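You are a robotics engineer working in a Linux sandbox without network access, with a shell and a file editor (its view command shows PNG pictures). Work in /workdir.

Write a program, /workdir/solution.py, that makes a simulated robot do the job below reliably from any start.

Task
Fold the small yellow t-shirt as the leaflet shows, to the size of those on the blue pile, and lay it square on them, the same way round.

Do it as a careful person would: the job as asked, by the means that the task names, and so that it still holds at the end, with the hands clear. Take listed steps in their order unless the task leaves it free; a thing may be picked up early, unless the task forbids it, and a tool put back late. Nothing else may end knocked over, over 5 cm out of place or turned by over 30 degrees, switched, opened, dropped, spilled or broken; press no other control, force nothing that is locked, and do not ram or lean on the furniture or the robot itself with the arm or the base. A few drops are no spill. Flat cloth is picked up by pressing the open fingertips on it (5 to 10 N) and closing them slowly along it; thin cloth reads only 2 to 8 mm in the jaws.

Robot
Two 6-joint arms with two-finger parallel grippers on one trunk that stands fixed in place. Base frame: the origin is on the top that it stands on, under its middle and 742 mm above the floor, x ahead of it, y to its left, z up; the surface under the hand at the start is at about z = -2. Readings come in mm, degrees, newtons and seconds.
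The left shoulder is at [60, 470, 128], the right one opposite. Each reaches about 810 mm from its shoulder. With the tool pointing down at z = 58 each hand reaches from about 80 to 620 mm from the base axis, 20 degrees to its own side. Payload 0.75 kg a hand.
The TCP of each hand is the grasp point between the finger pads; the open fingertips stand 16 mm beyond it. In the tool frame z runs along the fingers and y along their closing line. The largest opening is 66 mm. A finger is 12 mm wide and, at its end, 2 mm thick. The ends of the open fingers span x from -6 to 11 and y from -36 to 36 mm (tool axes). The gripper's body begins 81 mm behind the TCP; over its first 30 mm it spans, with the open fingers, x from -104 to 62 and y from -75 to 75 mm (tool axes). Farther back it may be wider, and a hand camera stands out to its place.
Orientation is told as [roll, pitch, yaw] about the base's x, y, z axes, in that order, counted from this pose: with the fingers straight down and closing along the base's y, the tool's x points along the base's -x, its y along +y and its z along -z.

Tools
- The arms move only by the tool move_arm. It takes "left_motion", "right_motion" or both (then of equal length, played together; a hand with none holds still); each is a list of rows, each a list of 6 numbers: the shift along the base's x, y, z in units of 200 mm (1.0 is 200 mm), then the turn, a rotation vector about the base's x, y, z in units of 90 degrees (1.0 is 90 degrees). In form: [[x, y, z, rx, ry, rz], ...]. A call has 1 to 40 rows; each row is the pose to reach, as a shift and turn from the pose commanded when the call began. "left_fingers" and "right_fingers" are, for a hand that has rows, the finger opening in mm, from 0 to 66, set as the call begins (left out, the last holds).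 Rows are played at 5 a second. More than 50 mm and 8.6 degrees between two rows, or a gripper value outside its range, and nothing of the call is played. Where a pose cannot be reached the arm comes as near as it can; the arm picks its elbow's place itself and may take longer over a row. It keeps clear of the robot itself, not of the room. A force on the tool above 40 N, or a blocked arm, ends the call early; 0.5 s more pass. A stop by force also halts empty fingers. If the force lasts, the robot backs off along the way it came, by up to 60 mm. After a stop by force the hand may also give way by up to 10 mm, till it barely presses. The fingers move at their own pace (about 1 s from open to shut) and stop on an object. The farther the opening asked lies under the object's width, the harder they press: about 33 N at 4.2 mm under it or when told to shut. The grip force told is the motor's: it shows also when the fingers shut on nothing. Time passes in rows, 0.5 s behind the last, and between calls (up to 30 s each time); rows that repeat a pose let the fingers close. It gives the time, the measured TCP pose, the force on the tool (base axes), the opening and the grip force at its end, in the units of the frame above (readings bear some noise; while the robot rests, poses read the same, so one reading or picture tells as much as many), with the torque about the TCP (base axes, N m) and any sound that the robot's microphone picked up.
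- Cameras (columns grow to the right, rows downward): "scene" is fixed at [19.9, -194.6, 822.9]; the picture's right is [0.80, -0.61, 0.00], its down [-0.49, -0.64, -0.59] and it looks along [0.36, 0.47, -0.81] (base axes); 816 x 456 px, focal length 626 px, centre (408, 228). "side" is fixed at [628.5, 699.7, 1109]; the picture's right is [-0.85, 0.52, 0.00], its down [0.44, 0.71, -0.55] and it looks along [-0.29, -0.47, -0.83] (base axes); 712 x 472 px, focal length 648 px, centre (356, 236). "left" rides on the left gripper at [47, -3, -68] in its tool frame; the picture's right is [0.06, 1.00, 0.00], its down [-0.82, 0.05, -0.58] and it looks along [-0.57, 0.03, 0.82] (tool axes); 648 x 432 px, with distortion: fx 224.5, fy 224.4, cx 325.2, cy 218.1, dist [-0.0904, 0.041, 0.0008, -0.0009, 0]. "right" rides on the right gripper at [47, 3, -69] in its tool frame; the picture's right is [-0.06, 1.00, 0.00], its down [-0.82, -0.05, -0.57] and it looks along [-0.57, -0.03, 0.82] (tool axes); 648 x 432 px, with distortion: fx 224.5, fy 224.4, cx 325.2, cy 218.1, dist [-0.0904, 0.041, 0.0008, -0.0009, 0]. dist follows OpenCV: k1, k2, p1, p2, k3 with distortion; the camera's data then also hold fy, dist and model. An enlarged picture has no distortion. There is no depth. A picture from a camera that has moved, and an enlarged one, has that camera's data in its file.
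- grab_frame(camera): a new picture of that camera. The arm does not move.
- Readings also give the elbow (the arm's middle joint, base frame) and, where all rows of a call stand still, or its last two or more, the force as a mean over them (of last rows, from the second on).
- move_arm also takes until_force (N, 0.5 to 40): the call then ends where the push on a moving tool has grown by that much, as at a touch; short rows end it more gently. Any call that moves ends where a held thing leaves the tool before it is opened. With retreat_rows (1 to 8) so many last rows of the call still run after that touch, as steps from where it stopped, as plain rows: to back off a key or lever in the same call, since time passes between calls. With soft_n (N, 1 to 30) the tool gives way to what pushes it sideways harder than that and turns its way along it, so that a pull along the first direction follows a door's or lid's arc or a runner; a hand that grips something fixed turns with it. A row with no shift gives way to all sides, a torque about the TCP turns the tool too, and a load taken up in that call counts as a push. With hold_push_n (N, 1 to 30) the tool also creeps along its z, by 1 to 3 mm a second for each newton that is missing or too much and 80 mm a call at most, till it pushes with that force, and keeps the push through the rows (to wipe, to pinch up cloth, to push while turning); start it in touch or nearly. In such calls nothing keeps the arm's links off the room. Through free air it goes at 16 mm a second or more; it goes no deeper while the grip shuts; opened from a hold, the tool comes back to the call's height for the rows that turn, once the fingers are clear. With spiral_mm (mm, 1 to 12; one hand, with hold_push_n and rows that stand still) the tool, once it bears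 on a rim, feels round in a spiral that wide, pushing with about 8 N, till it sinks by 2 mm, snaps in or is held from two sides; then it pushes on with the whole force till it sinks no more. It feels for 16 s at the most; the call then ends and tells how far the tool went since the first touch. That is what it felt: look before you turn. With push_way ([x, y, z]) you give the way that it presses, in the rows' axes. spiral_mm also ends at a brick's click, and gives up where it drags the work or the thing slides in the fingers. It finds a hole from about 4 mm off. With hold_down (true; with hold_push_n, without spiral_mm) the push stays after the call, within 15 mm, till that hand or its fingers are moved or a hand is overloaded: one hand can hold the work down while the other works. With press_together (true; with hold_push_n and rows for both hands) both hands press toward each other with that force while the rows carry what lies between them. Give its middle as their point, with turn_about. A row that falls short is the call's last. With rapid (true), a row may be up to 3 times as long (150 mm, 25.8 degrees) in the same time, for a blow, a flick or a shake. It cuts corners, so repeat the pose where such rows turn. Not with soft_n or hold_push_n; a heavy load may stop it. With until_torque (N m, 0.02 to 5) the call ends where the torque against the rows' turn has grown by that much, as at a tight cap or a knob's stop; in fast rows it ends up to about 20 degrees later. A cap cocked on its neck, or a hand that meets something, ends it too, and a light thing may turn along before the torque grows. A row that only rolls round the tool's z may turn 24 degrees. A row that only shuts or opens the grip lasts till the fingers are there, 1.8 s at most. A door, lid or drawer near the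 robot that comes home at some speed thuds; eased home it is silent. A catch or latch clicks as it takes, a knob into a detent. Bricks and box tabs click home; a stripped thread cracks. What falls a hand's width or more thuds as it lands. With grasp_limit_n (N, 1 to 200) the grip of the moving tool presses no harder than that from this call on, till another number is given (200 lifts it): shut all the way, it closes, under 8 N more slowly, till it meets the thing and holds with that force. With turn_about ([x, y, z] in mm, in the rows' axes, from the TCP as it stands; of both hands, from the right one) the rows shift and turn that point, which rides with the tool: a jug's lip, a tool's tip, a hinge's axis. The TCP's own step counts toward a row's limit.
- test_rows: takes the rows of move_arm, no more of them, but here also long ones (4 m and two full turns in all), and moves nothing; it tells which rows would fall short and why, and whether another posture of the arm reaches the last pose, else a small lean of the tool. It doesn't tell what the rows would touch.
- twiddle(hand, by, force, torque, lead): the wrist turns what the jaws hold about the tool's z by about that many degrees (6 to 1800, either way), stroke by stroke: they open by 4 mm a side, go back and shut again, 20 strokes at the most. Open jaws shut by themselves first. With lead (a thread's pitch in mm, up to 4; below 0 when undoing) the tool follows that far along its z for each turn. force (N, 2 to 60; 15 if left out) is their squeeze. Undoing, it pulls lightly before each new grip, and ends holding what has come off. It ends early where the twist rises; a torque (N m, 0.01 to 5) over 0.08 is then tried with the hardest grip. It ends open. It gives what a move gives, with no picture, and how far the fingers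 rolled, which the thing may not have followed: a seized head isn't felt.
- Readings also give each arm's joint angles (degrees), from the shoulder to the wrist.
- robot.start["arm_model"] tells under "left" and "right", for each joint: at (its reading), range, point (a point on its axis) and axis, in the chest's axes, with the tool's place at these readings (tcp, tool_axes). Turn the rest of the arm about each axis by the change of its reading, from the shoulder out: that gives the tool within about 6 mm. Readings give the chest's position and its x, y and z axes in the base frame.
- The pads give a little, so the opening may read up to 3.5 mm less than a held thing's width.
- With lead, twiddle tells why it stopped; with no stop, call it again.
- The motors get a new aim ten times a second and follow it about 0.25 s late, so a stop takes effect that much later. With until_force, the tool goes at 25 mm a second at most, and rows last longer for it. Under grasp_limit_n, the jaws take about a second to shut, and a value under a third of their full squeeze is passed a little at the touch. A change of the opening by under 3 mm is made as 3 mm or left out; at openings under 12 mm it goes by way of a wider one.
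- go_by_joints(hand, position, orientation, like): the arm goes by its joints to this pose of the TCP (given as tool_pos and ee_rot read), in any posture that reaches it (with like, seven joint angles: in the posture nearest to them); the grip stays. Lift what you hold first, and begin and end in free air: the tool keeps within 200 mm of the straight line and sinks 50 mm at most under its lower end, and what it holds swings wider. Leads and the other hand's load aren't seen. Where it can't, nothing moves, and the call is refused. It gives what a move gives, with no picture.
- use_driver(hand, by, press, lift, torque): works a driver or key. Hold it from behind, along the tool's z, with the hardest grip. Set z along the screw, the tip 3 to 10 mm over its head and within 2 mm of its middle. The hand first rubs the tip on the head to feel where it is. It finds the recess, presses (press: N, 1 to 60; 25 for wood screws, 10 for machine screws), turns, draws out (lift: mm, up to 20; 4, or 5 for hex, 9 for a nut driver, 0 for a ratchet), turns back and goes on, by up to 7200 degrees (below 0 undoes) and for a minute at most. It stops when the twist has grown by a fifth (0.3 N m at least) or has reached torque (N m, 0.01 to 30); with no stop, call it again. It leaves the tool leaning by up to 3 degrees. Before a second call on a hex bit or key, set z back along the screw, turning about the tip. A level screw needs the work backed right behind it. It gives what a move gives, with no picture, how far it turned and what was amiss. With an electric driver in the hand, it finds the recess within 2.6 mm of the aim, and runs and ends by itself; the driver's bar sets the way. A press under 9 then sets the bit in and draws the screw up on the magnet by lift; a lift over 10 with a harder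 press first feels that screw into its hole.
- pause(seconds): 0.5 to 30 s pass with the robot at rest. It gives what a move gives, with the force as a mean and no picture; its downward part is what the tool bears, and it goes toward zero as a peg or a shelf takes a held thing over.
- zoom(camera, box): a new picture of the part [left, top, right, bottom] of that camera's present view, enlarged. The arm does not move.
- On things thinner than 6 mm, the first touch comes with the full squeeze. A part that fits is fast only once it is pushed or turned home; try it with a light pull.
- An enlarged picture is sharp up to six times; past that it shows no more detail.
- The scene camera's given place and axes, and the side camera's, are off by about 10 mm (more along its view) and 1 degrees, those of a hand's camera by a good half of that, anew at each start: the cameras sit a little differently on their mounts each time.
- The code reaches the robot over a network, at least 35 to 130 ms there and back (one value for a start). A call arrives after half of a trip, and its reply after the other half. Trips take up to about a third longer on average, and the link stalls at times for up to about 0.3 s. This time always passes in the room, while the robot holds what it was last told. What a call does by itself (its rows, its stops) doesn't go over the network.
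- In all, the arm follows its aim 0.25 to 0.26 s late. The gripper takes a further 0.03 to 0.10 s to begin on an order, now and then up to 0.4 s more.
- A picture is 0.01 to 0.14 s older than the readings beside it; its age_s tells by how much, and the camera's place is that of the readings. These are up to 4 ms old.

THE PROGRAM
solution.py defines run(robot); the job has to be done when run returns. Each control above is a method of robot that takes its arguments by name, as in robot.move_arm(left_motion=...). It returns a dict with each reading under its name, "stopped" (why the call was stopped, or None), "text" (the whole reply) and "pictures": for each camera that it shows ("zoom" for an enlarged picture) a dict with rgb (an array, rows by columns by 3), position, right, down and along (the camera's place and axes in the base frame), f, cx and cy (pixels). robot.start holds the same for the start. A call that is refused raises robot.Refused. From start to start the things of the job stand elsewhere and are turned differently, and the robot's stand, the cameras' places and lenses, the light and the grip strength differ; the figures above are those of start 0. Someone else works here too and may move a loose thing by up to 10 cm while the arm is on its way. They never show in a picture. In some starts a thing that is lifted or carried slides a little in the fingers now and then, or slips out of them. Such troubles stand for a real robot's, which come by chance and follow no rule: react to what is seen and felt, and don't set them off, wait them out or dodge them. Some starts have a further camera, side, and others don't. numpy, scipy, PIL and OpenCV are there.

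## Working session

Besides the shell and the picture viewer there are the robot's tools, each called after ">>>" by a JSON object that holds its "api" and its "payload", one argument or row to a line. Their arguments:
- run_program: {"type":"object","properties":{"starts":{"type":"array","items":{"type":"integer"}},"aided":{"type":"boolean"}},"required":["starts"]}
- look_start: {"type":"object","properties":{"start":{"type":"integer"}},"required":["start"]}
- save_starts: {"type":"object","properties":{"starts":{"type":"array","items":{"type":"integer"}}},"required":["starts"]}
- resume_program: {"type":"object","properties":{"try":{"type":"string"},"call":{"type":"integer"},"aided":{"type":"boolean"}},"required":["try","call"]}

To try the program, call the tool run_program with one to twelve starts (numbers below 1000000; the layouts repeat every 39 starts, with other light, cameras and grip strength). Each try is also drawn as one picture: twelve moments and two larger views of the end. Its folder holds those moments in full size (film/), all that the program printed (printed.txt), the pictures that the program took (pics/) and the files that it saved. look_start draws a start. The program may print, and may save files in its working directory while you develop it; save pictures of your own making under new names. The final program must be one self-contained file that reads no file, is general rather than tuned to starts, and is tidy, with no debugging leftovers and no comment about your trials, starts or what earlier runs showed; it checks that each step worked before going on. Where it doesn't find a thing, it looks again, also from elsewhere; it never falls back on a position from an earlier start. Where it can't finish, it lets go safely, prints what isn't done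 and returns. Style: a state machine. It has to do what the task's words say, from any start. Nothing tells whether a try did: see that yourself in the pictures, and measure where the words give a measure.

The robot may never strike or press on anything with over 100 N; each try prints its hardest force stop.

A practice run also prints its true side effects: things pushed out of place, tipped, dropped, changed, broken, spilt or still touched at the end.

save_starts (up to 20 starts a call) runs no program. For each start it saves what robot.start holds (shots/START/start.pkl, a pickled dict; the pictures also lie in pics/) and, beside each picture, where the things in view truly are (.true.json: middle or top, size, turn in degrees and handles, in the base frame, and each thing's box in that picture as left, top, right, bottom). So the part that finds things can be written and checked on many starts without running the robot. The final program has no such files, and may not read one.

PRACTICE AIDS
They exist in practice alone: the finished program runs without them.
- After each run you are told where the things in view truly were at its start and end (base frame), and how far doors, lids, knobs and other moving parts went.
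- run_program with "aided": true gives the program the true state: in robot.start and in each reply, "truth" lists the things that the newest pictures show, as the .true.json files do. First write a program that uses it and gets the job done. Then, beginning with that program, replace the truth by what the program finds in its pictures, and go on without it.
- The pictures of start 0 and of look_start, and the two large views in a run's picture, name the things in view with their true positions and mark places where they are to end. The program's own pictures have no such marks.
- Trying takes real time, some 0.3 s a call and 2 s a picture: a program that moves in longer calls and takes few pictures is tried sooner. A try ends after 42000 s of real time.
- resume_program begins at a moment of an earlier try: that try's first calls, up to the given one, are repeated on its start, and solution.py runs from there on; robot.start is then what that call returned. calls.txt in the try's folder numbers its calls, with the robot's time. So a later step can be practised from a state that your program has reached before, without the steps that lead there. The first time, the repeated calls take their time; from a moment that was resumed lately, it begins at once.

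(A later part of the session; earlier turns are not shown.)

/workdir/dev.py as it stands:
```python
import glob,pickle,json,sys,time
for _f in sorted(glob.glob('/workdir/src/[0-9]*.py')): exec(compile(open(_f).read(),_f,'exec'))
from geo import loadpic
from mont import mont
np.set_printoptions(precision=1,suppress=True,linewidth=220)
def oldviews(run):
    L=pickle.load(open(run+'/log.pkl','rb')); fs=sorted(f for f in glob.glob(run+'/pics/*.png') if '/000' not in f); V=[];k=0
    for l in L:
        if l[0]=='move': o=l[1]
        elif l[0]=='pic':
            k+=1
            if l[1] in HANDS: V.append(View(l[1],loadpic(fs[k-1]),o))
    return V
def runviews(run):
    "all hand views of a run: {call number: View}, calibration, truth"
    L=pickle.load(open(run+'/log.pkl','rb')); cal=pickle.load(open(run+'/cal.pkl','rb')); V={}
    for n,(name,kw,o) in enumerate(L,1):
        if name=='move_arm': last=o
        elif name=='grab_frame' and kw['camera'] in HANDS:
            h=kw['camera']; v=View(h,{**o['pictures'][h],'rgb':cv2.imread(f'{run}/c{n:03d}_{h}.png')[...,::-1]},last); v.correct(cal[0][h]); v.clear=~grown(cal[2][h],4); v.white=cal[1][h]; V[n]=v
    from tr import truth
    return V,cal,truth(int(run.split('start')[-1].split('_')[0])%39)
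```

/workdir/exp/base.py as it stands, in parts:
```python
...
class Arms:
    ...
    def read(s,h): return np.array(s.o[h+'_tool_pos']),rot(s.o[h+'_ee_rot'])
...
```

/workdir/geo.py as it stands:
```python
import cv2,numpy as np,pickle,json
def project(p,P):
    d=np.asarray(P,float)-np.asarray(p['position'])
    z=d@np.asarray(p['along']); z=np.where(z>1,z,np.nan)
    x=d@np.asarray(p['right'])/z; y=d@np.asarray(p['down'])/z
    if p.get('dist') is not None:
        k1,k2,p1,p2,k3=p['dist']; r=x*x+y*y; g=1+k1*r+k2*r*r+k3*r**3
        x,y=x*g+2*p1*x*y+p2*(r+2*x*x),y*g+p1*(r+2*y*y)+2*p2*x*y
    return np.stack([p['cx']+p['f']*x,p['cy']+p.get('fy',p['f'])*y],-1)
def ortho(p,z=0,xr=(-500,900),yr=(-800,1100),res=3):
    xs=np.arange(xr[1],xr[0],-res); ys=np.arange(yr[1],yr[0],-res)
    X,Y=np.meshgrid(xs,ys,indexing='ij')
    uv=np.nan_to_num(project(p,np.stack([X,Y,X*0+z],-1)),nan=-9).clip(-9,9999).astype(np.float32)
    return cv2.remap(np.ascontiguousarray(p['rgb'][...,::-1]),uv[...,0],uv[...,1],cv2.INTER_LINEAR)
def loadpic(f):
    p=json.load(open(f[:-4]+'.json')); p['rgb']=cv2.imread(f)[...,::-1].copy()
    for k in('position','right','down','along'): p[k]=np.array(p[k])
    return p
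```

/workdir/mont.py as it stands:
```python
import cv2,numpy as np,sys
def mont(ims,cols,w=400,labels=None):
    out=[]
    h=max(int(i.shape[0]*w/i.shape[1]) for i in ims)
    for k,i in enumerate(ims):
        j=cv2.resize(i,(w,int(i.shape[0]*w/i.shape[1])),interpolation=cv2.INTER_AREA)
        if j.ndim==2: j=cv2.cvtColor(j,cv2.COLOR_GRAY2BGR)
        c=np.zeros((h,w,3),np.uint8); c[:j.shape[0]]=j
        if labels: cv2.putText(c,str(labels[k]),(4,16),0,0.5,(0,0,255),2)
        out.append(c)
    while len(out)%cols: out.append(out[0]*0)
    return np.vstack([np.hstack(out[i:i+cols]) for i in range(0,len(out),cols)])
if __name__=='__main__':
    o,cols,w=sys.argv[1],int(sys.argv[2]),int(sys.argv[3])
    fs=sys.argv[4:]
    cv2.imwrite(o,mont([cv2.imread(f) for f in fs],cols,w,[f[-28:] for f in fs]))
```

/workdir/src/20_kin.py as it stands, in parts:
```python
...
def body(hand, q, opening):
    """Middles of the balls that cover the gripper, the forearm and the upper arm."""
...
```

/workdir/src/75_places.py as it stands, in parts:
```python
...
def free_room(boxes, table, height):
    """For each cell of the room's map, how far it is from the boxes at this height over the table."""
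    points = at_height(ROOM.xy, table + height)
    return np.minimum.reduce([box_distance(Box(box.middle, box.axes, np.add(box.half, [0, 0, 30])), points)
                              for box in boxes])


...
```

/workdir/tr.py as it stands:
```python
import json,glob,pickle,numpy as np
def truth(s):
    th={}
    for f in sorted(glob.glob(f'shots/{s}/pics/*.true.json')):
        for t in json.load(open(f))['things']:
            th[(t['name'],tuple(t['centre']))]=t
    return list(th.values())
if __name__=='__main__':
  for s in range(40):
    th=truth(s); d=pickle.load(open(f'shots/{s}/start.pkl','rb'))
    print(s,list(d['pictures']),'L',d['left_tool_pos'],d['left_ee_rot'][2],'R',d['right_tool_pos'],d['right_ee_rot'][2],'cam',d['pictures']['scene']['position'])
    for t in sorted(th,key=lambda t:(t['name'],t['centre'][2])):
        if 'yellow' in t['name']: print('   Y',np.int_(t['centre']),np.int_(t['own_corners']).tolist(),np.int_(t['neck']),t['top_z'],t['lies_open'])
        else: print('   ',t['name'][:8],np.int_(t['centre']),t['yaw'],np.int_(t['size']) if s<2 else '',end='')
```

View /workdir/v/a.png

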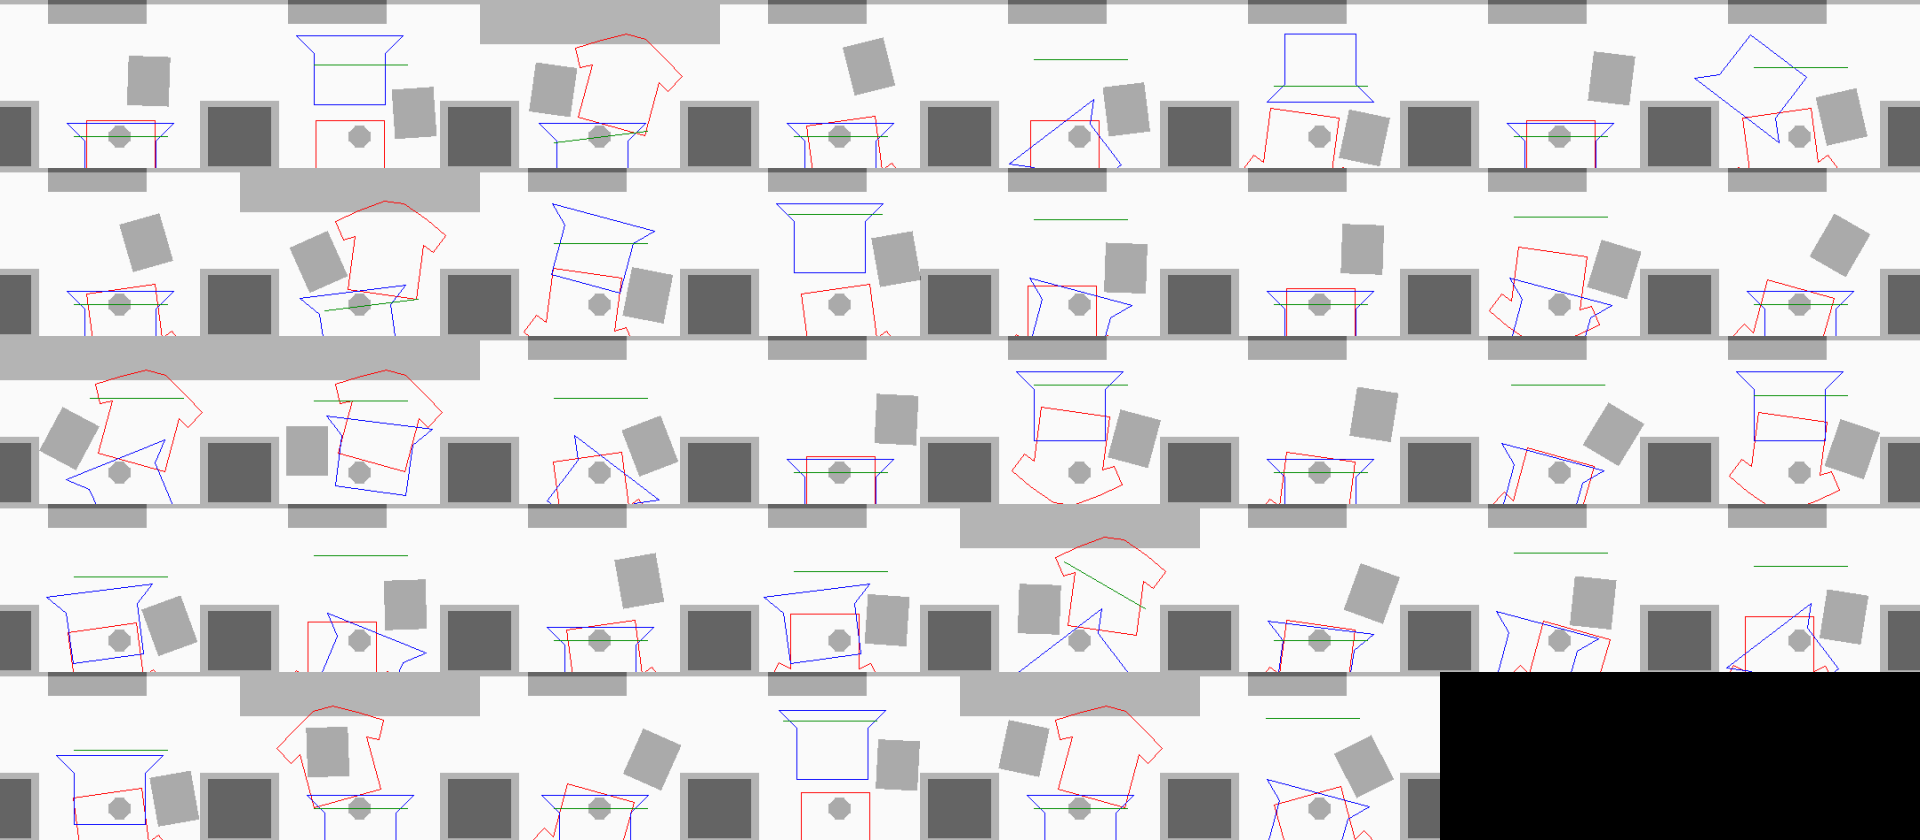

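```bash
cd /workdir && cat >> dev.py <<'E'
E
cat > ed.py <<'E'
def sub(f,a,b):
    import glob
    f=glob.glob('/workdir/src/'+f+'*')[0] if f[0].isdigit() else f
    s=open(f).read(); assert s.count(a)==1,(f,a,s.count(a)); open(f,'w').write(s.replace(a,b))
E
python3 - <<'E'
from ed import sub
sub('75',"""        self.tall = free_room(tall, planner.table, 3)
""","""        self.tall = np.minimum(free_room(tall, planner.table, 3), ROOM.xy[..., 0] + 80)
""")
sub('75',"""        places = []
""","""        places, body = [], np.concatenate([body, *(body[::2] * [1, share] for share in (0.15, 0.45, 0.72))])
""")
E
python3 exp/t5.py
```

```text
 0 |   5.4   0.8   0.5 |   5.4   0.5   0.5      1 |   0.1   0.0   0.0 |   1.1   0.0   0.0      2 |   1.2   1.9   0.1 |   1.2   1.9   0.1
 3 |   4.0   0.6   0.4 |   4.8   0.9   0.5      4 |   1.0   0.3   0.0 |   5.5   2.3   0.1      5 |   0.0   0.0   0.0 |   6.9   3.4   0.0
 6 |   0.2   0.1   0.0 |   0.2   0.1   0.0      7 |   1.0   0.3   0.0 |   6.6   6.7   0.4      8 |   6.4   1.0   0.5 |   6.4   0.6   0.5
 9 |   1.4   2.9   0.1 |   1.4   2.9   0.1     10 |   0.1   0.0   0.0 |   5.8   0.2   0.0     11 |   0.0   0.0   0.0 |   0.6   0.0   0.0
12 |   0.7   0.3   0.0 |   1.0   0.4   0.0     13 |   1.7   0.3   0.2 |   1.3   0.1   0.2     14 |   0.1   0.0   0.0 |   4.7   0.6   0.0
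15 |   2.1   0.3   0.2 |   4.1   0.7   0.3     16 |   1.2   2.0   0.0 |   1.2   2.0   0.0     17 |   1.2   0.7   0.0 |   1.2   0.7   0.0
18 |   0.9   0.2   0.0 |   1.4   0.4   0.0     19 |   0.0   0.0   0.0 |   0.3   0.0   0.0     20 |   0.1   0.0   0.0 |   5.4   5.0   0.0
21 |   0.1   0.0   0.0 |   2.4   0.1   0.0     22 |   0.4   0.2   0.0 |   1.5   0.1   0.0     23 |   0.1   0.0   0.0 |   6.8   2.1   0.0
25 |   0.2   0.1   0.0 |   3.1   0.9   0.0     26 |   0.9   0.3   0.0 |   0.9   0.3   0.0     27 |   1.5   0.3   0.2 |   5.0   0.8   0.2
28 |   0.4   0.3   0.0 |   1.6   0.2   0.0     29 |   1.2   2.7   0.2 |   1.2   2.7   0.2     30 |   0.6   0.1   0.0 |   3.9   0.3   0.0
31 |   4.6   0.3   0.0 |   5.1   0.4   0.3     32 |   0.7   0.3   0.0 |   2.2   0.0   0.0     33 |   0.0   0.0   0.0 |   4.3   0.6   0.0
34 |   2.1   2.5   0.4 |   2.1   2.5   0.4     35 |   0.7   0.1   0.0 |   1.8   0.4   0.0     36 |   0.0   0.0   0.0 |   1.6   0.0   0.0
37 |   1.2   0.1   0.0 |   1.2   0.1   0.0     38 |   1.7   0.3   0.0 |   4.2   3.1   0.3     2.347081422805786
```

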